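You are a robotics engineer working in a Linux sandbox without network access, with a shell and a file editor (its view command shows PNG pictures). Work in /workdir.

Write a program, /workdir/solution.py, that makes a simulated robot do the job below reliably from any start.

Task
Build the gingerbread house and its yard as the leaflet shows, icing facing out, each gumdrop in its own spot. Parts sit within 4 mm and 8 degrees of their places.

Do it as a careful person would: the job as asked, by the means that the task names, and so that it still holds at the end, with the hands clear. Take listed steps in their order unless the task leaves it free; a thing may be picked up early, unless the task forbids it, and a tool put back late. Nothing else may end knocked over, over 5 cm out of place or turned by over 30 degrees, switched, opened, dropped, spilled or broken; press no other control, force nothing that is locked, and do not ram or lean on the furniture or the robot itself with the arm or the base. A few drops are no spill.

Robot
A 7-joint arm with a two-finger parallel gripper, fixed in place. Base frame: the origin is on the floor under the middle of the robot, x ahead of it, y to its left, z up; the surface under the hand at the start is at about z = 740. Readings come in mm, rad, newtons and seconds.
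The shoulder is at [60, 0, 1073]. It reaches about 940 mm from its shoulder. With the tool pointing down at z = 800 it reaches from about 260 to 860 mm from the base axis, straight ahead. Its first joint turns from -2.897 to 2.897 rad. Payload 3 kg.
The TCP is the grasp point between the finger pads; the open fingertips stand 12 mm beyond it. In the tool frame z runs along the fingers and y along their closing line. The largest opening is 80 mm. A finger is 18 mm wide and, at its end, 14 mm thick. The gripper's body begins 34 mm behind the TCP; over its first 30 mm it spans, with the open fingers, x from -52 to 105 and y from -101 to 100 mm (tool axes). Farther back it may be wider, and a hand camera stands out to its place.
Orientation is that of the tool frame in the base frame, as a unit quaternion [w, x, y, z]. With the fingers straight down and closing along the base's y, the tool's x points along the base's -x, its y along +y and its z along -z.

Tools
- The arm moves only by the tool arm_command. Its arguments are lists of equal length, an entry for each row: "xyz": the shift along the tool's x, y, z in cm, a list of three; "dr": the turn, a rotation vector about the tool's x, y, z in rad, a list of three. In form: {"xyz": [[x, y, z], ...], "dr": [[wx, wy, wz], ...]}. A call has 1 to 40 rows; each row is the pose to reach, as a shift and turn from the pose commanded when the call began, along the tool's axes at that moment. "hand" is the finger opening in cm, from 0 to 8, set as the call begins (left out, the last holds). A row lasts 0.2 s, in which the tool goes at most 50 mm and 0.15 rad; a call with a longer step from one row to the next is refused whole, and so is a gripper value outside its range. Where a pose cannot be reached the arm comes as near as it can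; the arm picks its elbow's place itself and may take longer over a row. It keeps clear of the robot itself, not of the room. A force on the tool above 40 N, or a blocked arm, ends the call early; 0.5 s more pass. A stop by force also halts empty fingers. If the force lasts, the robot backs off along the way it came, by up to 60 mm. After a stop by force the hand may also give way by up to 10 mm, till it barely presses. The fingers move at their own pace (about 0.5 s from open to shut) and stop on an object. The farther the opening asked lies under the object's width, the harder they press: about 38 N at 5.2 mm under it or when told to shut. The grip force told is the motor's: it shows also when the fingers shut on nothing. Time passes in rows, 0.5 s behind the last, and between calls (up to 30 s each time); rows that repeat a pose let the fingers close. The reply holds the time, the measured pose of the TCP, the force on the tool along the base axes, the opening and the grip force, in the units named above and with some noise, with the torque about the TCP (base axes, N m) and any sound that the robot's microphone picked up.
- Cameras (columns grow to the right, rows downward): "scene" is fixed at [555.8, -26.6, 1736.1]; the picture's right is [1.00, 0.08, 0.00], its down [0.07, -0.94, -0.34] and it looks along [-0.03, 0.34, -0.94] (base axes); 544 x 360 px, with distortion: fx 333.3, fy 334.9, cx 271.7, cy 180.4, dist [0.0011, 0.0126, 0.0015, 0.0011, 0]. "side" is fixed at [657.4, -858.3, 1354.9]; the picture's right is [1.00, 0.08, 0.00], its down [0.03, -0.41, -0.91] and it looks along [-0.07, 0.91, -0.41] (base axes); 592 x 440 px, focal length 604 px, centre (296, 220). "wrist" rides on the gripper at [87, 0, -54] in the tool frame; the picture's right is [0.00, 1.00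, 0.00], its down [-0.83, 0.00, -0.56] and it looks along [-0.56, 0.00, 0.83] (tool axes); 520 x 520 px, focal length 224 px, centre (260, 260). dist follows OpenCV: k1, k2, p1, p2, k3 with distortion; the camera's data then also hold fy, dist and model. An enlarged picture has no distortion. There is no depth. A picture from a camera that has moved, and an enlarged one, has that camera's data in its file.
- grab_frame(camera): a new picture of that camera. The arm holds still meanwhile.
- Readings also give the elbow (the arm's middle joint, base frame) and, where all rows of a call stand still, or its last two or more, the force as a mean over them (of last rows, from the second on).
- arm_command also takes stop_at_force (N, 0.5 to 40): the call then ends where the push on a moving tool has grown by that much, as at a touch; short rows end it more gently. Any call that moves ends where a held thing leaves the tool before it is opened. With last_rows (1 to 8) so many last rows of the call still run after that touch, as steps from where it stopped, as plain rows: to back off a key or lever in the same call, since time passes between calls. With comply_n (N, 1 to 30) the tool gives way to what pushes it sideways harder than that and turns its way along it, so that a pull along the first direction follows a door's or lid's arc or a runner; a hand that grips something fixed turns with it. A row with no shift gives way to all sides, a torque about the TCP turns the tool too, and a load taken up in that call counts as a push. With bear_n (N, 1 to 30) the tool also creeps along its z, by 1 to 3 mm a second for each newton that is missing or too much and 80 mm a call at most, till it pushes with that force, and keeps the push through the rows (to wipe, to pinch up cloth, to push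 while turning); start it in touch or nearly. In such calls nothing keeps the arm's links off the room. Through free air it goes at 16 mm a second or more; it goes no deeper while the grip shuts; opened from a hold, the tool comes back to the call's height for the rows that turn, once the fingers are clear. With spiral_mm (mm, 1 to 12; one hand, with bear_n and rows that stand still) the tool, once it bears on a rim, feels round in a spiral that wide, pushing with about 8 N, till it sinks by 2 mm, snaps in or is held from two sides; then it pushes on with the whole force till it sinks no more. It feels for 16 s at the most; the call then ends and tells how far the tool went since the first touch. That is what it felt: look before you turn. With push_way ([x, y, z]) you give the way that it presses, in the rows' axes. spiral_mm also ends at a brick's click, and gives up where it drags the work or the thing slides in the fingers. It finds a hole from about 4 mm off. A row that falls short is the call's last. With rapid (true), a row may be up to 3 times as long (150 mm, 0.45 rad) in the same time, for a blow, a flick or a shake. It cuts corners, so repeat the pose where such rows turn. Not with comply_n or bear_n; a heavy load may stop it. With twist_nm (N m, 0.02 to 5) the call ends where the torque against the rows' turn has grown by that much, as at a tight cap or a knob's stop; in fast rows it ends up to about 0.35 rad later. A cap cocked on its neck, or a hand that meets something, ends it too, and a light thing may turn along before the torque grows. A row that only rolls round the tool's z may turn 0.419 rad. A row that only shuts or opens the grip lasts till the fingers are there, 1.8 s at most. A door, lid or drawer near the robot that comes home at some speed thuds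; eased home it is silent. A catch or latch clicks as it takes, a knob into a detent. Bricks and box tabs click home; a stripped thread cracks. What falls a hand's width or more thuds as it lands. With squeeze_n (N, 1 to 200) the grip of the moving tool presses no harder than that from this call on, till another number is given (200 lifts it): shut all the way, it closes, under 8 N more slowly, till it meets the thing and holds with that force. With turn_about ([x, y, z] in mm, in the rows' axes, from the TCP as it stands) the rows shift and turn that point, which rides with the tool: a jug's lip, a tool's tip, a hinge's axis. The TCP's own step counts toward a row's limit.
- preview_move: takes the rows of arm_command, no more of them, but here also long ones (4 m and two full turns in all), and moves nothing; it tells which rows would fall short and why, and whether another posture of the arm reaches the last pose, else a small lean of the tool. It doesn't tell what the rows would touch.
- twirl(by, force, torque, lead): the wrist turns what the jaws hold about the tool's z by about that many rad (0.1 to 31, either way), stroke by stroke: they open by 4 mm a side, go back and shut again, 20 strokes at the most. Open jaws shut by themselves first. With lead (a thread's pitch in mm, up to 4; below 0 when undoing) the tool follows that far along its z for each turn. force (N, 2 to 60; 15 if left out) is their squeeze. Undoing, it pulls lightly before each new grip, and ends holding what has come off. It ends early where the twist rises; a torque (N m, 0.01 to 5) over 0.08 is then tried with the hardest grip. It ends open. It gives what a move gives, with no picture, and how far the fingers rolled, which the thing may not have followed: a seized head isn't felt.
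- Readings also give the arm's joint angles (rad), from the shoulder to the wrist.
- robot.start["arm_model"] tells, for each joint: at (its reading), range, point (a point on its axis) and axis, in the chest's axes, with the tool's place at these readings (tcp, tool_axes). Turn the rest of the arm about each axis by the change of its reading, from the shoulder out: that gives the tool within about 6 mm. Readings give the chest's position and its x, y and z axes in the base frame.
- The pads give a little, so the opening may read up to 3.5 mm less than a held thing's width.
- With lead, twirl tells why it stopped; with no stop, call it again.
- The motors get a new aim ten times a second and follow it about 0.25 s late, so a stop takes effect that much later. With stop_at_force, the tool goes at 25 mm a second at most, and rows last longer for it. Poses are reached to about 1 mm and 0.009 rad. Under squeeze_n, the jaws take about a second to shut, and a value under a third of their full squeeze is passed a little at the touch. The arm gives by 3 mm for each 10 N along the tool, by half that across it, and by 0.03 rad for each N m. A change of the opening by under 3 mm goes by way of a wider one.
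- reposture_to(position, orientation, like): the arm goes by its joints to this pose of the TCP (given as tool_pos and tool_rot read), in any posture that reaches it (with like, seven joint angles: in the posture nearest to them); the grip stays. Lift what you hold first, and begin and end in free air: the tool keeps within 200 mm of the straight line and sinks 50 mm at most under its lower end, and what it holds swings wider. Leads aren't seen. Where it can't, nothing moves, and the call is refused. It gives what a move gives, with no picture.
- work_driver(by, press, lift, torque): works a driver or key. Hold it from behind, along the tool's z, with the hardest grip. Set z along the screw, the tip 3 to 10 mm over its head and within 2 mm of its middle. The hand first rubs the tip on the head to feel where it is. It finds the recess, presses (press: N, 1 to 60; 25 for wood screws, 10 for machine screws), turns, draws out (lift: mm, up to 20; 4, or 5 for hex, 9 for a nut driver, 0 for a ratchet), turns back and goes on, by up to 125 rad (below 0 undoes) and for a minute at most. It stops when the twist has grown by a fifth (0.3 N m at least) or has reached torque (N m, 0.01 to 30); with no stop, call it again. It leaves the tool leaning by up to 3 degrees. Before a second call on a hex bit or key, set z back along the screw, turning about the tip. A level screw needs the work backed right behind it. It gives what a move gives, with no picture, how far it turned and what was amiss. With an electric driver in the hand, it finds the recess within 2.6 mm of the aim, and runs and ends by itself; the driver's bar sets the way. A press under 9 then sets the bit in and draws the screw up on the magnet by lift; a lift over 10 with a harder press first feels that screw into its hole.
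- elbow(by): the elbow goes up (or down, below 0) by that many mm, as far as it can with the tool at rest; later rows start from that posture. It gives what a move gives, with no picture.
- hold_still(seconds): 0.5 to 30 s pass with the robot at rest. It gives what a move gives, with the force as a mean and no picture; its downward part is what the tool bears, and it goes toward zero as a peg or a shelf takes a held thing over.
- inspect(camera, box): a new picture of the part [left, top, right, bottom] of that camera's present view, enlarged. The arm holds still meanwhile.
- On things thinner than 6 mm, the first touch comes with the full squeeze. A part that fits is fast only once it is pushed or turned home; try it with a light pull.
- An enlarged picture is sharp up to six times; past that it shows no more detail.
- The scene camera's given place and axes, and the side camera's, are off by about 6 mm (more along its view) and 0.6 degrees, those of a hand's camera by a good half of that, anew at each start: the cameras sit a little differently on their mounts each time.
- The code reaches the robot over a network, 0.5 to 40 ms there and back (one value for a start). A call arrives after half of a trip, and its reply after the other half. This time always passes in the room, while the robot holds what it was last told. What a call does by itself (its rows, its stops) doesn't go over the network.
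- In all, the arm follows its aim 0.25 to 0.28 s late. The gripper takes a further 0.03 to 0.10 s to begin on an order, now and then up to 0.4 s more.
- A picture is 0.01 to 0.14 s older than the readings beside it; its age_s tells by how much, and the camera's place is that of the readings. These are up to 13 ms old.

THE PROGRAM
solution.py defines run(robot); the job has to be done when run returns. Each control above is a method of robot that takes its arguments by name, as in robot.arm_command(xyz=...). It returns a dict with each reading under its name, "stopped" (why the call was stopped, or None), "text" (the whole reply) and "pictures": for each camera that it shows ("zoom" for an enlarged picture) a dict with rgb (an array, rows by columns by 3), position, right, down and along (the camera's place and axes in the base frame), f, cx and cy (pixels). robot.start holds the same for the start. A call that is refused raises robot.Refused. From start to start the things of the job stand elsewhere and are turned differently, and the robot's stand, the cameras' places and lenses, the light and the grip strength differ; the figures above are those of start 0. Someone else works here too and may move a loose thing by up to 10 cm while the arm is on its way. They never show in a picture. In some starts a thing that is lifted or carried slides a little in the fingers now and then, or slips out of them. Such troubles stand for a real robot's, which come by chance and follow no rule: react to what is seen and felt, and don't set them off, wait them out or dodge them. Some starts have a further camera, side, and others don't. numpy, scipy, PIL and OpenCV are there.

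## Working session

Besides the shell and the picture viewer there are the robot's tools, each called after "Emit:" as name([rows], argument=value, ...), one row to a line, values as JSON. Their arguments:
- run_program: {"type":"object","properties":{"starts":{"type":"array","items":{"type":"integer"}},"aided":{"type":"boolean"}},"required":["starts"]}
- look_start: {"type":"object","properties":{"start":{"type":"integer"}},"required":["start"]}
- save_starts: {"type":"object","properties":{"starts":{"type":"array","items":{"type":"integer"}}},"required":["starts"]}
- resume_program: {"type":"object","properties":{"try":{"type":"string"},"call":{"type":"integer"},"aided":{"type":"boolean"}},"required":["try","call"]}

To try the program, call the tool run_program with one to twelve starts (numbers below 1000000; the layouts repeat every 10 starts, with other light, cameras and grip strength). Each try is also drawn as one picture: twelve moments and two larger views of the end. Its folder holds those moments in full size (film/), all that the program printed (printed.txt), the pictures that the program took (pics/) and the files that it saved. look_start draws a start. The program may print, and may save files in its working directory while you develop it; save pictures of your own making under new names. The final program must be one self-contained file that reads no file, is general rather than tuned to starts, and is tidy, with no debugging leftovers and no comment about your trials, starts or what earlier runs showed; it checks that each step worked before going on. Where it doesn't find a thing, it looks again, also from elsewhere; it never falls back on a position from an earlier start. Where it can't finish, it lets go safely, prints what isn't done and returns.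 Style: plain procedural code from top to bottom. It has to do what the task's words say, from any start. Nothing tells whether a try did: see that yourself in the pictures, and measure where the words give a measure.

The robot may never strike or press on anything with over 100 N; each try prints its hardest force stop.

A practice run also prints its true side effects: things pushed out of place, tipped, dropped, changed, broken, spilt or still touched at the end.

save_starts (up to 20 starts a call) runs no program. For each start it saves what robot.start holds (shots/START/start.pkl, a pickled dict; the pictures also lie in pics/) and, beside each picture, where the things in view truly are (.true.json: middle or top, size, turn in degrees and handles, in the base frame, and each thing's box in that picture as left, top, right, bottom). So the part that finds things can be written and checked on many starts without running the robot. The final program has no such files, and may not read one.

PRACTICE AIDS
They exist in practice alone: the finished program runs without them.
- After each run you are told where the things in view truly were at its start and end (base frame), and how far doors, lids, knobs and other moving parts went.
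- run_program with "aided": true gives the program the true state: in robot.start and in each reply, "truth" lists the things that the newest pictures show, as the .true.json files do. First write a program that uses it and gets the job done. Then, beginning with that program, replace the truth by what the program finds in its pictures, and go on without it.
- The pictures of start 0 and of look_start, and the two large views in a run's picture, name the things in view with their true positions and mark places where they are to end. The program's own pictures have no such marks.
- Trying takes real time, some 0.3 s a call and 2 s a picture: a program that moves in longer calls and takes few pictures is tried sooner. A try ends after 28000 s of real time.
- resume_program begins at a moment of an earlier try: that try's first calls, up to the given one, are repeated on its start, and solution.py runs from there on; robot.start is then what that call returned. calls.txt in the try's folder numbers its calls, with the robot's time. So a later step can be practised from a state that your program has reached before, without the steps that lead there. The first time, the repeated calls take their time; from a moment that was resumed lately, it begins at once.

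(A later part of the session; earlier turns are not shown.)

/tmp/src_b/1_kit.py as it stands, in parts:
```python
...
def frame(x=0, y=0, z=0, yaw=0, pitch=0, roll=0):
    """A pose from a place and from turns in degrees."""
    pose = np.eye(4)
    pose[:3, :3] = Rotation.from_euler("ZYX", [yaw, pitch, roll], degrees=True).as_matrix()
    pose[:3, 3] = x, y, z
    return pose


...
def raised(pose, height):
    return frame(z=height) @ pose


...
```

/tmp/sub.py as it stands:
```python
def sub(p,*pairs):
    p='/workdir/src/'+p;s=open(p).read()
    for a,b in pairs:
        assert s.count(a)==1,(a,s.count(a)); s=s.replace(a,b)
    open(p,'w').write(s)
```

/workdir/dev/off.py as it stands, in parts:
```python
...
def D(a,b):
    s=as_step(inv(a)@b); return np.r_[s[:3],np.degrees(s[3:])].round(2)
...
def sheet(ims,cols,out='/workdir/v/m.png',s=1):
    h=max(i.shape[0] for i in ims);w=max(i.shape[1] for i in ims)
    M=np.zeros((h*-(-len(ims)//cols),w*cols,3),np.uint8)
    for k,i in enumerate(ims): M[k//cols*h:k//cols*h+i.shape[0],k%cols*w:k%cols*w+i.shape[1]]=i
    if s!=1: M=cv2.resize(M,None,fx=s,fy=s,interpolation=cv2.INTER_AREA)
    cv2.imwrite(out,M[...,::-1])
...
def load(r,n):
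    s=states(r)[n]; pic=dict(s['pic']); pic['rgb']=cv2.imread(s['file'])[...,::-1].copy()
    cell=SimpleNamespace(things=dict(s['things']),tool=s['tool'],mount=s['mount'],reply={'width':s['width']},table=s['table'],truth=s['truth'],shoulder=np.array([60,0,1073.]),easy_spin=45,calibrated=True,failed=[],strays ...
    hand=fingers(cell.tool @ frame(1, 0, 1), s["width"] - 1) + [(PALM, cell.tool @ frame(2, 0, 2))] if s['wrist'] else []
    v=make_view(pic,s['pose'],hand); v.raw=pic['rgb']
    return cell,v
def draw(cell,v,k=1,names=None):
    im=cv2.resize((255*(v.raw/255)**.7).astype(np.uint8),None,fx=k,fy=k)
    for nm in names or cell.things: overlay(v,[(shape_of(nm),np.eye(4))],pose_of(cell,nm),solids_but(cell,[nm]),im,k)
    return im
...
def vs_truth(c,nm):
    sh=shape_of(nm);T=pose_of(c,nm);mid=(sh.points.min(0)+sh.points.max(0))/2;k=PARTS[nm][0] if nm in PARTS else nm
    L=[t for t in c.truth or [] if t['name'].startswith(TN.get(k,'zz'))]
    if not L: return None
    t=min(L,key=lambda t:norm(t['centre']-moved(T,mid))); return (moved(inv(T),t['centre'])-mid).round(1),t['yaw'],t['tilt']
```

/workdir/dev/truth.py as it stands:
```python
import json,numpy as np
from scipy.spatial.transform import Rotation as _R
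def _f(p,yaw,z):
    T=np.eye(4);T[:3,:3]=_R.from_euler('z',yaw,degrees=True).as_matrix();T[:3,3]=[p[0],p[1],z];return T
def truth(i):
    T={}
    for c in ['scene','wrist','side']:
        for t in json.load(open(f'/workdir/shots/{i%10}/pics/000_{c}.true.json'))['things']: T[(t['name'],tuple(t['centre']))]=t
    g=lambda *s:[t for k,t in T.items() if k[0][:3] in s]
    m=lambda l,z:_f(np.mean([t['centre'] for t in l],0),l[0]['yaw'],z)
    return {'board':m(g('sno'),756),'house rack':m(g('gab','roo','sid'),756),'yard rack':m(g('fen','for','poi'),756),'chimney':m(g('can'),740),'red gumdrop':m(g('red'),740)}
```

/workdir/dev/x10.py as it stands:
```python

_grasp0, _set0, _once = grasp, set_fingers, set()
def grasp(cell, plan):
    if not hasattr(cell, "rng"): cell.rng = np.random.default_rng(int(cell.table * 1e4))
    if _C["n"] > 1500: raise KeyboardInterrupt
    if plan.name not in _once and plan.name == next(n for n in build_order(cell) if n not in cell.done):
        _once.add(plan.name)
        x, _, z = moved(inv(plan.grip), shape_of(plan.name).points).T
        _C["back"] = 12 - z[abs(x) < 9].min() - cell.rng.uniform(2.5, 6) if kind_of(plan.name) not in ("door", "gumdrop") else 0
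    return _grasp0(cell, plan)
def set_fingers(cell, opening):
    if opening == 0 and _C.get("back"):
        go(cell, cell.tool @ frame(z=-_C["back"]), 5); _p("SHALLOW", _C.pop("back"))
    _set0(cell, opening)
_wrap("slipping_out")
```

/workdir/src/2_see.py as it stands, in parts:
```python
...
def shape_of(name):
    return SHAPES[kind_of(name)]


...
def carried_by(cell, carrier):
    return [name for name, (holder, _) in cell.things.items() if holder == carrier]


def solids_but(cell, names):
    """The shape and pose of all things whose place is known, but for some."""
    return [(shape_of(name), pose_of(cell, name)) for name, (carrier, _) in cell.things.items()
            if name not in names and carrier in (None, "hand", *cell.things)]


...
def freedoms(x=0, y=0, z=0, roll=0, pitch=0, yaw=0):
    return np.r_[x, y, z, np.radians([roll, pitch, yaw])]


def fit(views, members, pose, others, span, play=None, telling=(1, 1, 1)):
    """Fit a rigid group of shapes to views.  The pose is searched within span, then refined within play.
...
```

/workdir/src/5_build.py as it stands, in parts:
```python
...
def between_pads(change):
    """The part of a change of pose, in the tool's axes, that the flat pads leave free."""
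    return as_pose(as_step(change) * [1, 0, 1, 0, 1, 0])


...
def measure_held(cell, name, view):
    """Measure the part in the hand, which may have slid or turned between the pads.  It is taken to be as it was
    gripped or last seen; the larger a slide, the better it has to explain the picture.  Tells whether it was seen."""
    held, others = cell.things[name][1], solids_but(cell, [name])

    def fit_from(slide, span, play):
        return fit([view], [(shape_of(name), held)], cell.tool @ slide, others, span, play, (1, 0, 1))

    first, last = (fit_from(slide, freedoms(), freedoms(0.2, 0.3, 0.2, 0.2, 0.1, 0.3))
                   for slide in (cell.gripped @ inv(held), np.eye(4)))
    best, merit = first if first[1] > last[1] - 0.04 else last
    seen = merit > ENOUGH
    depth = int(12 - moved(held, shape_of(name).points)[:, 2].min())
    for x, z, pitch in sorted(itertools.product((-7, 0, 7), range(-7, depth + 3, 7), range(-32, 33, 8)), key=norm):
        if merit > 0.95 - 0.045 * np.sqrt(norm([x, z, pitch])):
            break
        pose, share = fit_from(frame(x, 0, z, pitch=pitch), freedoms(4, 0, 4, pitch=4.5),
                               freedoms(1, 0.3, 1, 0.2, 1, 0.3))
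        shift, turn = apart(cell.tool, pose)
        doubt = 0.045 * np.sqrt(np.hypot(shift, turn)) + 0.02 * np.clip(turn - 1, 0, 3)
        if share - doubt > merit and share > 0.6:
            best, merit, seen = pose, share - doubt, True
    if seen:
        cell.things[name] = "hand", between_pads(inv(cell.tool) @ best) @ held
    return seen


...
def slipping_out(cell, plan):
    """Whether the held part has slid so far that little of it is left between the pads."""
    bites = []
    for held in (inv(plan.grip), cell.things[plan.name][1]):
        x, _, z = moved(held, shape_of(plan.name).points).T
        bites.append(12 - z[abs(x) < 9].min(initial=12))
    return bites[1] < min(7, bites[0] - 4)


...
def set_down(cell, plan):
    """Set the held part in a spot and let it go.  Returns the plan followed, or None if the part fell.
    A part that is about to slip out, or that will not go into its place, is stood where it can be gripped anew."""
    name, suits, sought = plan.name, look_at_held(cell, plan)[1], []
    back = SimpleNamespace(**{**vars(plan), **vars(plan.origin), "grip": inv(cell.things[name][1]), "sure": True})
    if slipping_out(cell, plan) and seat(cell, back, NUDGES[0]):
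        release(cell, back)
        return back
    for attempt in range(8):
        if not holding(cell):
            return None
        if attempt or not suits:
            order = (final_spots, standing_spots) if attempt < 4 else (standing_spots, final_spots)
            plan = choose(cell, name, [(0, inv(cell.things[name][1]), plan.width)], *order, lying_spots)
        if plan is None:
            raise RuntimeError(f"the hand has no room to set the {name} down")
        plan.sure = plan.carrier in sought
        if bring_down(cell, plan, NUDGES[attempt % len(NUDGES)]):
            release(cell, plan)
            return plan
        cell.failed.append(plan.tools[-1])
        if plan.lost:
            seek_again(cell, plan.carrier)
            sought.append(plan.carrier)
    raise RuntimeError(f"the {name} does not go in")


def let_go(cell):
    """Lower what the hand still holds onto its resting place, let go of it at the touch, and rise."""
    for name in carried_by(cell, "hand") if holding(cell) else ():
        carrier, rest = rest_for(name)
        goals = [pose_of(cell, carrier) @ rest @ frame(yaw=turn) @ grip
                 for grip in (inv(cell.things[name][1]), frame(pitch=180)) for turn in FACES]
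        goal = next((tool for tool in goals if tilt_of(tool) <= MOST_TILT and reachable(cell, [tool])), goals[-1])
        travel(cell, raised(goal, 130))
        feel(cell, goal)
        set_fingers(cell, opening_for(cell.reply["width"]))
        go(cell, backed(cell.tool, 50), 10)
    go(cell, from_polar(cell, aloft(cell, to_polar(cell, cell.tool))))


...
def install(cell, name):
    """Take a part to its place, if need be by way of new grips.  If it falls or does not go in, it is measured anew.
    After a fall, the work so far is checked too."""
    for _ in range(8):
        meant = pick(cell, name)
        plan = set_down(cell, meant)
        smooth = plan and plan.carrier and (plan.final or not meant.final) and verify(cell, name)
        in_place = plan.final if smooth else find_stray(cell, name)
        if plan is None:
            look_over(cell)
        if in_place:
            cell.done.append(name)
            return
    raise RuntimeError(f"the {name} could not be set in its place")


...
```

Emit:
run_program(starts=[83,88,86], aided=true)

```text
start 83: the program ran to its end; ended at 1283 s after 865 calls; force stops 0; side effects: none; picture: runs/041_start83/film.png
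truly, at the start (base frame, mm): snow board middle [535.0, 147.0, 748.0], turned -42.0 degrees; side wall cookie middle [274.0, 279.0, 778.0], turned -38.0 degrees; gable cookie middle [387.0, 424.0, 803.0], turned -38.0 degrees; roof cookie middle [330.0, 351.0, 786.0], turned -38.0 degrees; fence cookie middle [668.0, -9.0, 766.0], turned -44.0 degrees; peppermint stick middle [746.0, -2.0, 776.0], turned -44.0 degrees; side wall cookie middle [302.0, 315.0, 778.0], turned -38.0 degrees; gable cookie middle [415.0, 460.0, 803.0], turned -38.0 degrees; roof cookie middle [359.0, 387.0, 786.0], turned -38.0 degrees; fence cookie middle [732.0, -72.0, 766.0], turned -44.0 degrees; peppermint stick middle [781.0, -37.0, 776.0], turned -44.0 degrees; door cookie middle [707.0, 37.0, 773.0], turned -44.0 degrees; forked tree cookie middle [752.0, 76.0, 783.0], turned -44.0 degrees; pointed tree cookie middle [816.0, 13.0, 790.0], turned -44.0 degrees; candy chimney middle [865.0, -129.0, 760.0], turned -169.0 degrees; red gumdrop middle [522.0, -42.0, 751.0], turned -143.0 degrees
truly, at the end (base frame, mm): snow board middle [535.0, 148.0, 748.0], turned -42.0 degrees; side wall cookie middle [504.0, 224.0, 778.0], turned -133.0 degrees; gable cookie middle [506.0, 160.0, 803.0], turned -43.0 degrees; roof cookie middle [563.0, 175.0, 833.0], turned 48.0 degrees; fence cookie middle [667.0, -11.0, 766.0], turned -44.0 degrees; peppermint stick middle [745.0, -2.0, 776.0], turned -59.0 degrees; side wall cookie middle [570.0, 164.0, 778.0], turned 47.0 degrees; gable cookie middle [570.0, 230.0, 803.0], turned 138.0 degrees; roof cookie middle [518.0, 220.0, 833.0], turned -133.0 degrees; fence cookie middle [732.0, -73.0, 766.0], turned -44.0 degrees; peppermint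 stick middle [781.0, -37.0, 776.0], turned -44.0 degrees; door cookie middle [499.0, 153.0, 773.0], turned -42.0 degrees; forked tree cookie middle [600.0, 88.0, 783.0], turned -43.0 degrees; pointed tree cookie middle [599.0, 88.0, 800.0], turned 47.0 degrees; candy chimney middle [539.0, 196.0, 878.0], turned -43.0 degrees; red gumdrop middle [416.0, 192.0, 761.0], turned -96.0 degrees
Stopped: the left stick does not go in.  Not in place: left stick, right stick, left fence, right fence.
real 972 cpu 175

start 88: the program ran to its end; ended at 327 s after 362 calls; force stops 0; side effects: none; picture: runs/041_start88/film.png
truly, at the start (base frame, mm): snow board middle [357.0, 573.0, 748.0], turned 93.0 degrees; side wall cookie middle [134.0, 334.0, 778.0], turned 3.0 degrees; gable cookie middle [125.0, 518.0, 803.0], turned 3.0 degrees; roof cookie middle [130.0, 426.0, 786.0], turned 3.0 degrees; fence cookie middle [544.0, 375.0, 766.0], turned -2.0 degrees; peppermint stick middle [596.0, 433.0, 776.0], turned -2.0 degrees; side wall cookie middle [132.0, 380.0, 778.0], turned 3.0 degrees; gable cookie middle [123.0, 564.0, 803.0], turned 3.0 degrees; roof cookie middle [127.0, 472.0, 786.0], turned 3.0 degrees; fence cookie middle [634.0, 371.0, 766.0], turned -2.0 degrees; peppermint stick middle [646.0, 431.0, 776.0], turned -2.0 degrees; door cookie middle [541.0, 435.0, 773.0], turned -2.0 degrees; forked tree cookie middle [549.0, 495.0, 783.0], turned -2.0 degrees; pointed tree cookie middle [639.0, 491.0, 790.0], turned -2.0 degrees; candy chimney middle [727.0, 392.0, 760.0], turned 27.0 degrees; red gumdrop middle [559.0, 577.0, 751.0], turned -12.0 degrees
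truly, at the end (base frame, mm): snow board middle [357.0, 573.0, 748.0], turned 93.0 degrees; side wall cookie middle [134.0, 334.0, 778.0], turned 3.0 degrees; gable cookie middle [125.0, 518.0, 803.0], turned 3.0 degrees; roof cookie middle [130.0, 426.0, 786.0], turned 3.0 degrees; fence cookie middle [544.0, 375.0, 766.0], turned -2.0 degrees; peppermint stick middle [596.0, 433.0, 776.0], turned -2.0 degrees; side wall cookie middle [132.0, 380.0, 778.0], turned 3.0 degrees; gable cookie middle [125.0, 564.0, 809.0], turned 2.0 degrees; roof cookie middle [128.0, 472.0, 786.0], turned 3.0 degrees; fence cookie middle [634.0, 371.0, 766.0], turned -2.0 degrees; peppermint stick middle [646.0, 431.0, 776.0], turned -2.0 degrees; door cookie middle [541.0, 435.0, 773.0], turned -2.0 degrees; forked tree cookie middle [549.0, 495.0, 783.0], turned -2.0 degrees; pointed tree cookie middle [639.0, 491.0, 790.0], turned -2.0 degrees; candy chimney middle [727.0, 392.0, 760.0], turned 27.0 degrees; red gumdrop middle [559.0, 577.0, 751.0], turned -12.0 degrees
Stopped: the back gable does not go in.  Not in place: back gable, front gable, left wall, right wall, door, purple gumdrop, green gumdrop, yellow gumdrop, red gumdrop, left roof, right roof, chimney, forked tree, pointed tree, left stick, right stick, left fence, right fence.
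real 262 cpu 15

start 86: the program ran to its end; ended at 298 s after 307 calls; force stops 0; side effects: none; picture: runs/041_start86/film.png
truly, at the start (base frame, mm): snow board middle [487.0, 212.0, 748.0], turned -136.0 degrees; side wall cookie middle [295.0, 354.0, 778.0], turned -52.0 degrees; gable cookie middle [440.0, 468.0, 803.0], turned -52.0 degrees; roof cookie middle [367.0, 411.0, 786.0], turned -52.0 degrees; fence cookie middle [620.0, 22.0, 766.0], turned -75.0 degrees; peppermint stick middle [691.0, -11.0, 776.0], turned -75.0 degrees; side wall cookie middle [331.0, 383.0, 778.0], turned -52.0 degrees; gable cookie middle [476.0, 496.0, 803.0], turned -52.0 degrees; roof cookie middle [404.0, 440.0, 786.0], turned -52.0 degrees; fence cookie middle [643.0, -65.0, 766.0], turned -75.0 degrees; peppermint stick middle [704.0, -59.0, 776.0], turned -75.0 degrees; door cookie middle [677.0, 42.0, 773.0], turned -75.0 degrees; forked tree cookie middle [736.0, 53.0, 783.0], turned -75.0 degrees; pointed tree cookie middle [759.0, -34.0, 790.0], turned -75.0 degrees; candy chimney middle [481.0, 15.0, 760.0], turned -149.0 degrees; red gumdrop middle [888.0, 5.0, 751.0], turned 40.0 degrees
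truly, at the end (base frame, mm): snow board middle [487.0, 212.0, 748.0], turned -136.0 degrees; side wall cookie middle [295.0, 354.0, 778.0], turned -52.0 degrees; gable cookie middle [440.0, 468.0, 803.0], turned -52.0 degrees; roof cookie middle [368.0, 411.0, 786.0], turned -52.0 degrees; fence cookie middle [620.0, 22.0, 766.0], turned -75.0 degrees; peppermint stick middle [691.0, -11.0, 776.0], turned -75.0 degrees; side wall cookie middle [331.0, 382.0, 778.0], turned -52.0 degrees; gable cookie middle [476.0, 496.0, 803.0], turned -52.0 degrees; roof cookie middle [404.0, 439.0, 786.0], turned -52.0 degrees; fence cookie middle [643.0, -65.0, 766.0], turned -75.0 degrees; peppermint stick middle [704.0, -59.0, 776.0], turned -75.0 degrees; door cookie middle [677.0, 42.0, 773.0], turned -75.0 degrees; forked tree cookie middle [736.0, 53.0, 783.0], turned -75.0 degrees; pointed tree cookie middle [759.0, -34.0, 790.0], turned -75.0 degrees; candy chimney middle [481.0, 15.0, 760.0], turned -149.0 degrees; red gumdrop middle [888.0, 5.0, 751.0], turned 40.0 degrees
Stopped: the back gable does not go in.  Not in place: back gable, front gable, left wall, right wall, door, purple gumdrop, green gumdrop, yellow gumdrop, red gumdrop, left roof, right roof, chimney, forked tree, pointed tree, left stick, right stick, left fence, right fence.
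real 248 cpu 24
```

```bash
cd /workdir && for s in 83 88 86; do grep -A12 SHALLOW runs/041_start$s/log.txt | grep -E "SHALLOW|INHAND|<slipping|>set_down" | sed 's/cost.*//; s/  */ /g' | paste - - - - | cut -c1-200; done; python3 lg.py 41.88 43 62 | cut -c1-150
```

```text
 43 SHALLOW 32.50554423401508	 45 >set_down back gable 	 46 INHAND [ 1.74 0. 31.32 0. -1.31 -0. ] best share 0.93 fits 174	 46 <slipping_out True
 99 SHALLOW 30.40102720273171	 101 >set_down front gable 	 102 INHAND [ 0.15 0. 29.45 -0. -0.32 -0. ] best share 0.91 fits 186	 102 <slipping_out False
 126 SHALLOW 17.02865623465429	 128 >set_down left wall 	 129 INHAND [ 0.14 0. 15.82 -0. -0.4 -0. ] best share 0.88 fits 102	 129 <slipping_out True
 191 SHALLOW 19.37139973489301	 193 >set_down right wall 	 194 INHAND [ 1.53 0. 20.69 -0. -2.64 0. ] best share 0.74 fits 138	 194 <slipping_out True
 387 SHALLOW 22.221709365162287	 389 >set_down left roof 	 390 INHAND [ 0.68 0. 21.09 0. -0.21 0. ] best share 0.86 fits 161	 390 <slipping_out True
 472 SHALLOW 11.592331527884426	 474 >set_down right roof 	 475 INHAND [ 2.33 0. 12.82 0. -0.16 0. ] best share 0.9 fits 63	 475 <slipping_out True
 535 SHALLOW 21.62777159583865	 537 >set_down chimney 	 538 INHAND [ 0.17 0. 21. -0. -0.94 0. ] best share 0.9 fits 141	 538 <slipping_out True
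 583 SHALLOW 23.3490372088514	 585 >set_down forked tree 	 586 INHAND [ 0.01 0. 22.72 0. 0.61 -0. ] best share 0.76 fits 165	 586 <slipping_out True
 636 SHALLOW 18.244033293131675	 638 >set_down pointed tree 	 639 INHAND [ 1.1 0. 16.56 0. -0.06 0. ] best share 0.7 fits 138	 639 <slipping_out True
 704 SHALLOW 21.320983555833834	 706 >set_down left stick 	 707 INHAND [ 2.52 -0. 18.8 -0. -1.6 -0. ] best share 0.94 fits 72	 707 <slipping_out True
 42 SHALLOW 31.165241427590416	 44 >set_down back gable 	 45 INHAND [ 2.47 0. 28.98 0. -3.64 0. ] best share 0.95 fits 186	 45 <slipping_out False
 43 SHALLOW 31.16197393346241	 45 >set_down back gable 	 46 INHAND [ 1.33 0. 31.1 -0. 5.45 -0. ] best share 0.91 fits 192	 46 <slipping_out True
43 . 3 [122.2 563.8 867.2] F [0.3 0.7 -0.3] w 5.6 {h0.0} 
44 . 10 [122.7 564.3 926.3] F [0.5 -0.1 -0.3] w 5.6 T[-0.1 -0.7 -32.6] 0
44 >set_down back gable 
45 INHAND [2.47 0. 28.98 0. -3.64 0. ] best share 0.95 fits 186
45 >slipping_out back gable cost 0.2 grip [0. 0. 80. 0. 0. 180.] board 180.0 True
45 <slipping_out False
46 <choose back gable cost 0.0 grip [-4.8 0. 108. 0. -3.9 180. ] board 180.0 True
47 . 21 [278.7 543.5 909.2] F [-0.6 -0.5 0.0] w 5.6 T[0.7 -0.1 -3.7] 4
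48 INHAND [-0.01 0. 0.03 -0. 0.03 -0. ] best share 0.92 fits 4
49 fit board 1 [-0.26 0.23 0.05] share 0.94 
50 . 7 [278.7 544.5 886.6] F [-0.4 0.8 0.2] w 5.6 {s5} T[-0.3 0. -3.1] 4
51 INHAND [-0.01 0. 0.02 -0. 0.01 0. ] best share 0.92 fits 4
52 fit board 1 [-0.14 -0.25 0.04] share 0.93 
53 . 3 [278.7 543.2 879.0] F [-0.1 0.9 -0.2] w 5.6 {s5} T[0.4 -0. -3.5] 4
55 <settle True [-0.08 -0.39 0.39 -0.26 0.05 0.03] n=2
56 . 5 [279.5 543.9 874.6] F [0.1 -0.2 0.2] w 5.6 {s5} STOP 5 T[0.1 -0.4 -3.1] 4 
57 INHAND [0.3 0. -0.24 0. 0.03 0. ] best share 0.92 fits 4
58 fit board 1 [0.11 -0.43 0.03] share 0.95 
59 . 3 [279.2 543.7 879.1] F [0.7 -0.5 -0.3] w 5.6 T[0.6 -0.2 -3.8] 4
60 . 2 [279.2 543.8 879.1] F [0.5 0.7 0.0] w 5.6 {s5} T[-0.3 -0.1 -3.8] 4
```

```bash
cd /workdir && cat > /tmp/t9.py <<'E'
exec(open('/workdir/dev/off.py').read())
cases=[('41.83',n) for n in (46,102,129,194,390,475,538,586,639,707)]+[('41.88',45),('41.86',46),('38.88',118),('38.84',144),('38.88',405),('25.68',44),('25.74',45),('37.82',45),('23.39',92),('22.43',447)]
ims=[]
for r,n in cases:
    c,v=load(r,n);nm=carried_by(c,'hand')[0];held=c.things[nm][1];c.gripped=held;others=solids_but(c,[nm])
    def ff(slide,span,play): return fit([v], [(shape_of(nm), held)], c.tool @ slide, others, span, play, (1, 0, 1))
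    down=-c.tool[2,:3]
    p,sh=max((ff(frame(*d*down),freedoms(),freedoms(.3,.3,1,.2,.1,.3)) for d in np.arange(0,36,1.5)),key=lambda x:x[1])
    c.things[nm]='hand',between_pads(inv(c.tool)@p)@held; t1=vs_truth(c,nm)
    if nm=='back gable' and len(ims)<6: ims.append(draw(c,v,1,[nm]))
    c.things[nm]='hand',held; measure_held(c,nm,v); t2=vs_truth(c,nm); s2=ff(c.things[nm][1]@inv(held),freedoms(),freedoms(.2,.3,.2,.2,.1,.3))[1]
    if nm=='back gable' and len(ims)<6: ims.append(draw(c,v,1,[nm]))
    print(r,n,nm,'straight',round(sh,2),t1 and t1[0],'| free',round(s2,2),t2 and t2[0],D(np.eye(4),c.things[nm][1]@inv(held))[[0,2,4]],flush=True)
sheet(ims,4,s=.8)
E
OMP_NUM_THREADS=1 python3 /tmp/t9.py
```

```text
41.83 46 back gable straight 0.74 [ 0.2  0.7 -0.3] | free 0.92 [-0.1  0.7 -1.4] [ 1.74 31.32 -1.31]
41.83 102 front gable straight 0.87 [-0.3  0.3 -1. ] | free 0.89 [-0.3  0.3 -1.2] [ 0.15 29.45 -0.32]
41.83 129 left wall straight 0.81 [-0.2  0.3 -1. ] | free 0.88 [-0.2  0.3 -0.9] [ 0.14 15.82 -0.4 ]
41.83 194 right wall straight 0.63 [-0.4  0.8  0.2] | free 0.72 [0.1 0.8 1.1] [ 1.53 20.69 -2.64]
41.83 390 left roof straight 0.82 [-0.2  0.4 -1. ] | free 0.84 [-0.3  0.4 -0.7] [ 0.68 21.09 -0.21]
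41.83 475 right roof straight 0.71 [1.4 0.5 0.4] | free 0.9 [-0.3  0.5 -0.1] [ 2.33 12.82 -0.16]
41.83 538 chimney straight 0.6 [10.7 -0.8  5.9] | free 0.89 [ 0.3 -0.8  0. ] [ 0.17 21.   -0.94]
41.83 586 forked tree straight 0.74 [-0.7 -0.  -1.5] | free 0.76 [-0.5 -0.  -1.2] [ 0.01 22.72  0.61]
41.83 639 pointed tree straight 0.43 [ 2.1 -0.7 -1.1] | free 0.71 [ 0.4 -0.7 -0.4] [ 1.1  16.56 -0.06]
41.83 707 left stick straight 0.78 [2.7 1.3 2.8] | free 0.93 [-1.7 -1.3 -2.2] [ 2.52 18.8  -1.6 ]
41.88 45 back gable straight 0.86 [-0.7 -0.7 -1. ] | free 0.94 [-0.4 -0.7 -3.7] [ 2.47 28.98 -3.64]
41.86 46 back gable straight 0.65 [-4.2  0.4  3.7] | free 0.91 [ 5.2  0.4 -0.2] [ 1.33 31.1   5.45]
38.88 118 right wall straight 0.87 [ 0.   0.5 -0.3] | free 0.95 [-2.7  0.5 -1.9] [ 2.44 18.53  0.67]
38.84 144 right wall straight 0.81 [-0.6  0.8 -1.3] | free 0.87 [-0.3  0.8 -0.9] [-0.86 19.57 -0.55]
38.88 405 right roof straight 0.92 [-0.4 -0.2  0. ] | free 0.92 [-0.5 -0.2  0.1] [-1.28  8.82 -0.03]
25.68 44 back gable straight 0.88 [ 0.5 -0.5 -0. ] | free 0.91 [ 0.5 -0.5 -0.7] [ 1.36 18.57 -1.03]
25.74 45 back gable straight 0.84 [ 0.1  0.1 -0.7] | free 0.86 [ 0.3  0.1 -1.1] [-0.56  9.03 -1.02]
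37.82 45 back gable straight 0.94 [ 0.2 -0.3 -0.3] | free 0.95 [ 0.1 -0.3 -1.6] [ 0.74  7.08 -1.95]
23.39 92 left wall straight 0.91 [-0.6  0.1 -0. ] | free 0.89 [-0.6  0.1 -0.3] [-0.11 15.92  0.65]
22.43 447 pointed tree straight 0.84 [ 0.7  0.7 -0.8] | free 0.92 [-0.   0.7  0.3] [ 2.06 13.89  1.18]
```

View /workdir/v/m.png

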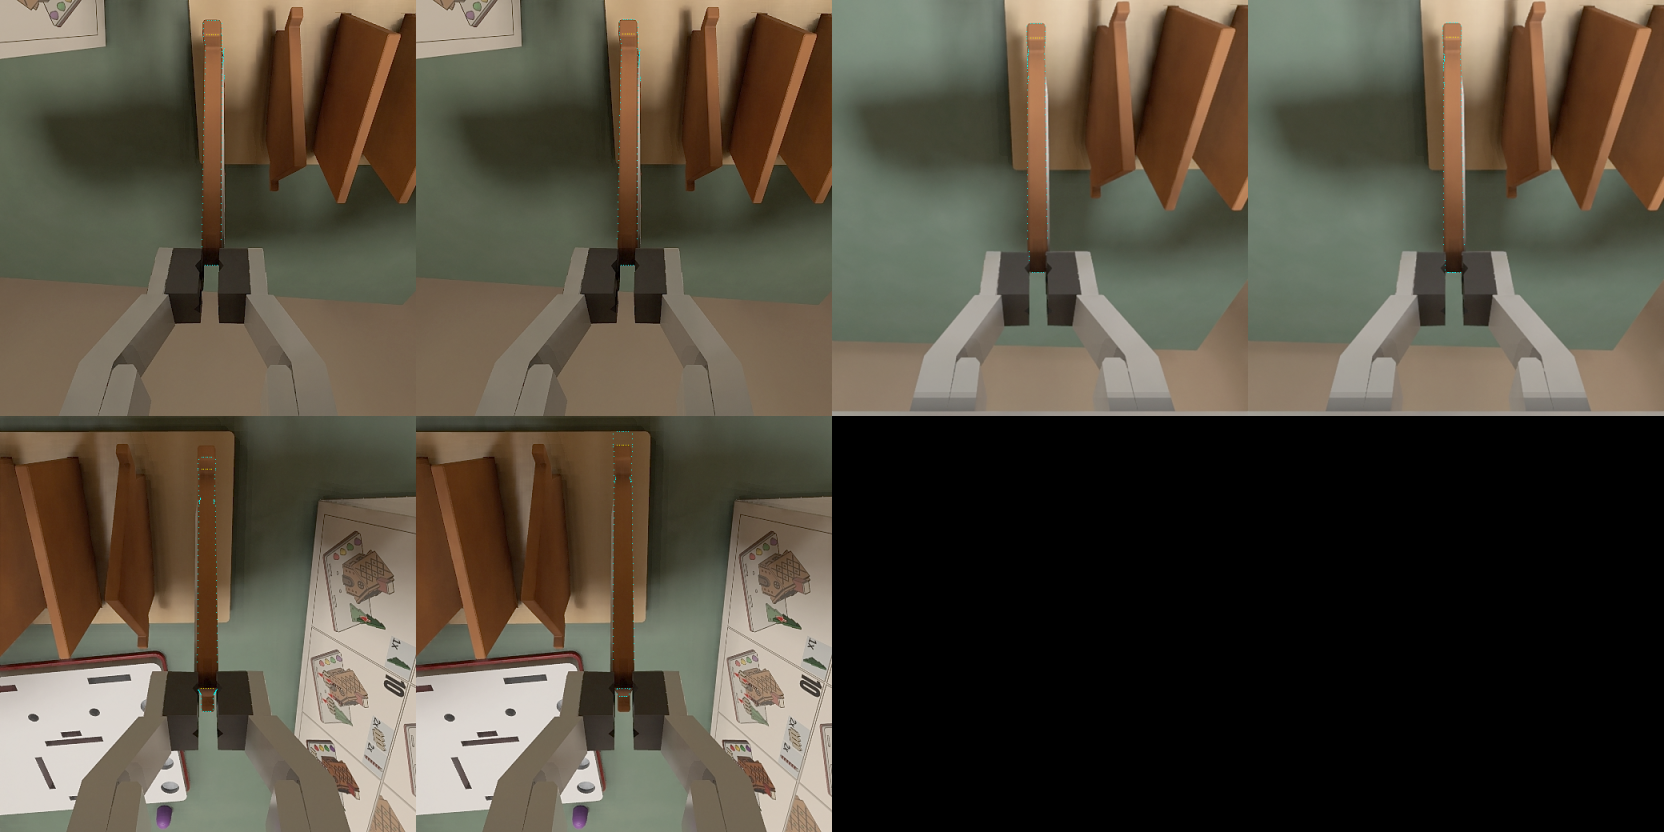

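```bash
cd /workdir && cat > /tmp/e7.py <<'E'
exec(open('/tmp/sub.py').read())
sub('5_build.py',
('''    gripped or last seen; the larger a slide, the better it has to explain the picture.  Tells whether it was seen."""
''','''    gripped or last seen; the larger a slide, the better it has to explain the picture, and one that goes straight
    down is the likeliest.  Tells whether the part was seen."""
'''),
('''    def fit_from(slide, span, play):
''','''    def fit_from(slide, span=freedoms(), play=freedoms(0.2, 0.3, 0.2, 0.2, 0.1, 0.3)):
'''),
('''    first, last = (fit_from(slide, freedoms(), freedoms(0.2, 0.3, 0.2, 0.2, 0.1, 0.3))
                   for slide in (cell.gripped @ inv(held), np.eye(4)))
''','''    first, last = fit_from(cell.gripped @ inv(held)), fit_from(np.eye(4))
'''),
('''    if seen:
        cell.things[name] = "hand", between''','''    drop = cell.tool[2, 3] - best[2, 3]
    if drop > 5:
        slides = [inv(cell.tool) @ raised(cell.tool, more - drop) for more in np.linspace(-4.5, 4.5, 19)]
        pose, share = max(map(fit_from, slides), key=lambda result: result[1])
        if share > fit_from(inv(cell.tool) @ best)[1] - 0.1:
            best = pose
    if seen:
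        cell.things[name] = "hand", between'''),
('''            raise RuntimeError(f"the hand has no room to set the {name} down")
''','''            break
'''),
('''    raise RuntimeError(f"the {name} does not go in")
''','''    let_go(cell)
    return None
'''),
('Returns the plan followed, or None if the part fell.','Returns the plan followed, or None if it ended elsewhere.'),
('After a fall, the work so far is checked too.','The work so far is then checked too.'),
('''    """Whether the held part has slid so far that little of it is left between the pads."""''','''    """Whether the held part has slid so far that little of it is left between the pads."""'''),
('return bites[1] < min(7, bites[0] - 4)','return bites[1] < min(8, bites[0] - 4)'),
)
E
python3 /tmp/e7.py; sed -i 's/go(cell, cell.tool @ frame(z=-_C\["back"\]), 5)/go(cell, raised(cell.tool, _C["back"]), 5)/' dev/x10.py; ./mk.sh dev/x10.py;  awk 'length>120' src/*.py; OMP_NUM_THREADS=1 python3 /tmp/t9.py | sed 's/straight.*|//'
```

```text
1789 solution.py
41.83 46 back gable  free 0.92 [-0.1  0.7 -1.4] [ 1.74 31.32 -1.31]
41.83 102 front gable  free 0.87 [-0.4  0.3 -1. ] [ 0.01 29.6  -0.02]
41.83 129 left wall  free 0.8 [-0.   0.3 -0.9] [-0.13 15.78 -0.07]
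41.83 194 right wall  free 0.72 [0.1 0.8 1.1] [ 1.53 20.69 -2.64]
41.83 390 left roof  free 0.84 [-0.2  0.4 -1. ] [ 0.37 20.84  0.15]
41.83 475 right roof  free 0.9 [-0.3  0.5 -0.1] [ 2.33 12.82 -0.16]
41.83 538 chimney  free 0.89 [ 0.3 -0.8  0. ] [ 0.17 21.   -0.94]
41.83 586 forked tree  free 0.76 [-0.2 -0.  -1.1] [-0.07 22.8   0.04]
41.83 639 pointed tree  free 0.71 [ 0.4 -0.7 -0.4] [ 1.1  16.56 -0.06]
41.83 707 left stick  free 0.93 [-1.7 -1.3 -2.2] [ 2.52 18.8  -1.6 ]
41.88 45 back gable  free 0.94 [-0.4 -0.7 -3.7] [ 2.47 28.98 -3.64]
41.86 46 back gable  free 0.91 [ 5.2  0.4 -0.2] [ 1.33 31.1   5.45]
38.88 118 right wall  free 0.87 [-0.   0.5 -0.3] [ 0.07 20.12  0.02]
38.84 144 right wall  free 0.87 [-0.3  0.8 -0.9] [-0.86 19.57 -0.55]
38.88 405 right roof  free 0.92 [-0.4 -0.2  0. ] [-1.39  8.78  0.05]
25.68 44 back gable  free 0.91 [ 0.5 -0.5 -0.7] [ 1.36 18.57 -1.03]
25.74 45 back gable  free 0.86 [ 0.3  0.1 -1.1] [-0.56  9.03 -1.02]
37.82 45 back gable  free 0.94 [ 0.  -0.3 -0.2] [-0.73  8.27  0.01]
23.39 92 left wall  free 0.91 [-0.6  0.1  0. ] [ 0.08 16.24 -0.  ]
22.43 447 pointed tree  free 0.92 [-0.   0.7  0.3] [ 2.06 13.89  1.18]
```

Emit:
run_program(starts=[83,88,86], aided=true)

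```text
start 83: the program ran to its end; ended at 1361 s after 860 calls; force stops 0; side effects: none; picture: runs/042_start83/film.png
truly, at the start (base frame, mm): snow board middle [535.0, 147.0, 748.0], turned -42.0 degrees; side wall cookie middle [274.0, 279.0, 778.0], turned -38.0 degrees; gable cookie middle [387.0, 424.0, 803.0], turned -38.0 degrees; roof cookie middle [330.0, 351.0, 786.0], turned -38.0 degrees; fence cookie middle [668.0, -9.0, 766.0], turned -44.0 degrees; peppermint stick middle [746.0, -2.0, 776.0], turned -44.0 degrees; side wall cookie middle [302.0, 315.0, 778.0], turned -38.0 degrees; gable cookie middle [415.0, 460.0, 803.0], turned -38.0 degrees; roof cookie middle [359.0, 387.0, 786.0], turned -38.0 degrees; fence cookie middle [732.0, -72.0, 766.0], turned -44.0 degrees; peppermint stick middle [781.0, -37.0, 776.0], turned -44.0 degrees; door cookie middle [707.0, 37.0, 773.0], turned -44.0 degrees; forked tree cookie middle [752.0, 76.0, 783.0], turned -44.0 degrees; pointed tree cookie middle [816.0, 13.0, 790.0], turned -44.0 degrees; candy chimney middle [865.0, -129.0, 760.0], turned -169.0 degrees; red gumdrop middle [522.0, -42.0, 751.0], turned -143.0 degrees
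truly, at the end (base frame, mm): snow board middle [535.0, 147.0, 748.0], turned -42.0 degrees; side wall cookie middle [504.0, 224.0, 778.0], turned -133.0 degrees; gable cookie middle [507.0, 160.0, 803.0], turned -42.0 degrees; roof cookie middle [330.0, 351.0, 786.0], turned -38.0 degrees; fence cookie middle [667.0, -9.0, 766.0], turned -44.0 degrees; peppermint stick middle [745.0, -1.0, 776.0], turned -44.0 degrees; side wall cookie middle [570.0, 163.0, 778.0], turned 47.0 degrees; gable cookie middle [568.0, 227.0, 803.0], turned 138.0 degrees; roof cookie middle [509.0, 210.0, 833.0], turned -133.0 degrees; fence cookie middle [732.0, -72.0, 766.0], turned -44.0 degrees; peppermint stick middle [781.0, -36.0, 776.0], turned -44.0 degrees; door cookie middle [499.0, 153.0, 773.0], turned -42.0 degrees; forked tree cookie middle [751.0, 76.0, 783.0], turned -44.0 degrees; pointed tree cookie middle [815.0, 14.0, 790.0], turned -44.0 degrees; candy chimney middle [865.0, -129.0, 760.0], turned -169.0 degrees; red gumdrop middle [416.0, 192.0, 761.0], turned -97.0 degrees
Stopped: the left roof is lost.  Not in place: left roof, right roof, chimney, forked tree, pointed tree, left stick, right stick, left fence, right fence.
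real 1053 cpu 261

start 88: the program ran to its end; ended at 1661 s after 1056 calls; force stops 0; side effects: none; picture: runs/042_start88/film.png
truly, at the start (base frame, mm): snow board middle [357.0, 573.0, 748.0], turned 93.0 degrees; side wall cookie middle [134.0, 334.0, 778.0], turned 3.0 degrees; gable cookie middle [125.0, 518.0, 803.0], turned 3.0 degrees; roof cookie middle [130.0, 426.0, 786.0], turned 3.0 degrees; fence cookie middle [544.0, 375.0, 766.0], turned -2.0 degrees; peppermint stick middle [596.0, 433.0, 776.0], turned -2.0 degrees; side wall cookie middle [132.0, 380.0, 778.0], turned 3.0 degrees; gable cookie middle [123.0, 564.0, 803.0], turned 3.0 degrees; roof cookie middle [127.0, 472.0, 786.0], turned 3.0 degrees; fence cookie middle [634.0, 371.0, 766.0], turned -2.0 degrees; peppermint stick middle [646.0, 431.0, 776.0], turned -2.0 degrees; door cookie middle [541.0, 435.0, 773.0], turned -2.0 degrees; forked tree cookie middle [549.0, 495.0, 783.0], turned -2.0 degrees; pointed tree cookie middle [639.0, 491.0, 790.0], turned -2.0 degrees; candy chimney middle [727.0, 392.0, 760.0], turned 27.0 degrees; red gumdrop middle [559.0, 577.0, 751.0], turned -12.0 degrees
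truly, at the end (base frame, mm): snow board middle [357.0, 573.0, 748.0], turned 93.0 degrees; side wall cookie middle [326.0, 497.0, 778.0], turned 3.0 degrees; gable cookie middle [369.0, 543.0, 803.0], turned 92.0 degrees; roof cookie middle [325.0, 572.0, 833.0], turned -177.0 degrees; fence cookie middle [546.0, 374.0, 766.0], turned -2.0 degrees; peppermint stick middle [578.0, 447.0, 761.0], turned 58.0 degrees; side wall cookie middle [322.0, 585.0, 778.0], turned -177.0 degrees; gable cookie middle [276.0, 538.0, 803.0], turned -87.0 degrees; roof cookie middle [321.0, 509.0, 833.0], turned 3.0 degrees; fence cookie middle [636.0, 370.0, 766.0], turned -3.0 degrees; peppermint stick middle [649.0, 430.0, 776.0], turned -2.0 degrees; door cookie middle [379.0, 544.0, 773.0], turned 93.0 degrees; forked tree cookie middle [353.0, 661.0, 783.0], turned 93.0 degrees; pointed tree cookie middle [354.0, 661.0, 800.0], turned -177.0 degrees; candy chimney middle [324.0, 541.0, 878.0], turned 93.0 degrees; red gumdrop middle [411.0, 457.0, 761.0], turned -151.0 degrees
Stopped: the left roof could not be picked up.  Not in place: left roof, left stick, right stick, left fence, right fence.
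real 1392 cpu 282

start 86: the program ran to its end; ended at 1952 s after 1322 calls; force stops 1, the hardest at 40 N; side effects: none; picture: runs/042_start86/film.png
truly, at the start (base frame, mm): snow board middle [487.0, 212.0, 748.0], turned -136.0 degrees; side wall cookie middle [295.0, 354.0, 778.0], turned -52.0 degrees; gable cookie middle [440.0, 468.0, 803.0], turned -52.0 degrees; roof cookie middle [367.0, 411.0, 786.0], turned -52.0 degrees; fence cookie middle [620.0, 22.0, 766.0], turned -75.0 degrees; peppermint stick middle [691.0, -11.0, 776.0], turned -75.0 degrees; side wall cookie middle [331.0, 383.0, 778.0], turned -52.0 degrees; gable cookie middle [476.0, 496.0, 803.0], turned -52.0 degrees; roof cookie middle [404.0, 440.0, 786.0], turned -52.0 degrees; fence cookie middle [643.0, -65.0, 766.0], turned -75.0 degrees; peppermint stick middle [704.0, -59.0, 776.0], turned -75.0 degrees; door cookie middle [677.0, 42.0, 773.0], turned -75.0 degrees; forked tree cookie middle [736.0, 53.0, 783.0], turned -75.0 degrees; pointed tree cookie middle [759.0, -34.0, 790.0], turned -75.0 degrees; candy chimney middle [481.0, 15.0, 760.0], turned -149.0 degrees; red gumdrop middle [888.0, 5.0, 751.0], turned 40.0 degrees
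truly, at the end (base frame, mm): snow board middle [487.0, 212.0, 748.0], turned -136.0 degrees; side wall cookie middle [564.0, 238.0, 778.0], turned 134.0 degrees; gable cookie middle [500.0, 241.0, 803.0], turned -136.0 degrees; roof cookie middle [508.0, 188.0, 833.0], turned -46.0 degrees; fence cookie middle [488.0, 333.0, 766.0], turned 44.0 degrees; peppermint stick middle [498.0, 289.0, 776.0], turned 149.0 degrees; side wall cookie middle [500.0, 177.0, 778.0], turned -46.0 degrees; gable cookie middle [564.0, 175.0, 803.0], turned 43.0 degrees; roof cookie middle [557.0, 229.0, 833.0], turned 134.0 degrees; fence cookie middle [408.0, 257.0, 766.0], turned 44.0 degrees; peppermint stick middle [454.0, 245.0, 776.0], turned -91.0 degrees; door cookie middle [494.0, 247.0, 773.0], turned -136.0 degrees; forked tree cookie middle [423.0, 150.0, 783.0], turned -136.0 degrees; pointed tree cookie middle [423.0, 150.0, 800.0], turned -46.0 degrees; candy chimney middle [532.0, 208.0, 877.0], turned -136.0 degrees; red gumdrop middle [539.0, 329.0, 761.0], turned -6.0 degrees
The house and its yard are built.
real 1743 cpu 303
```

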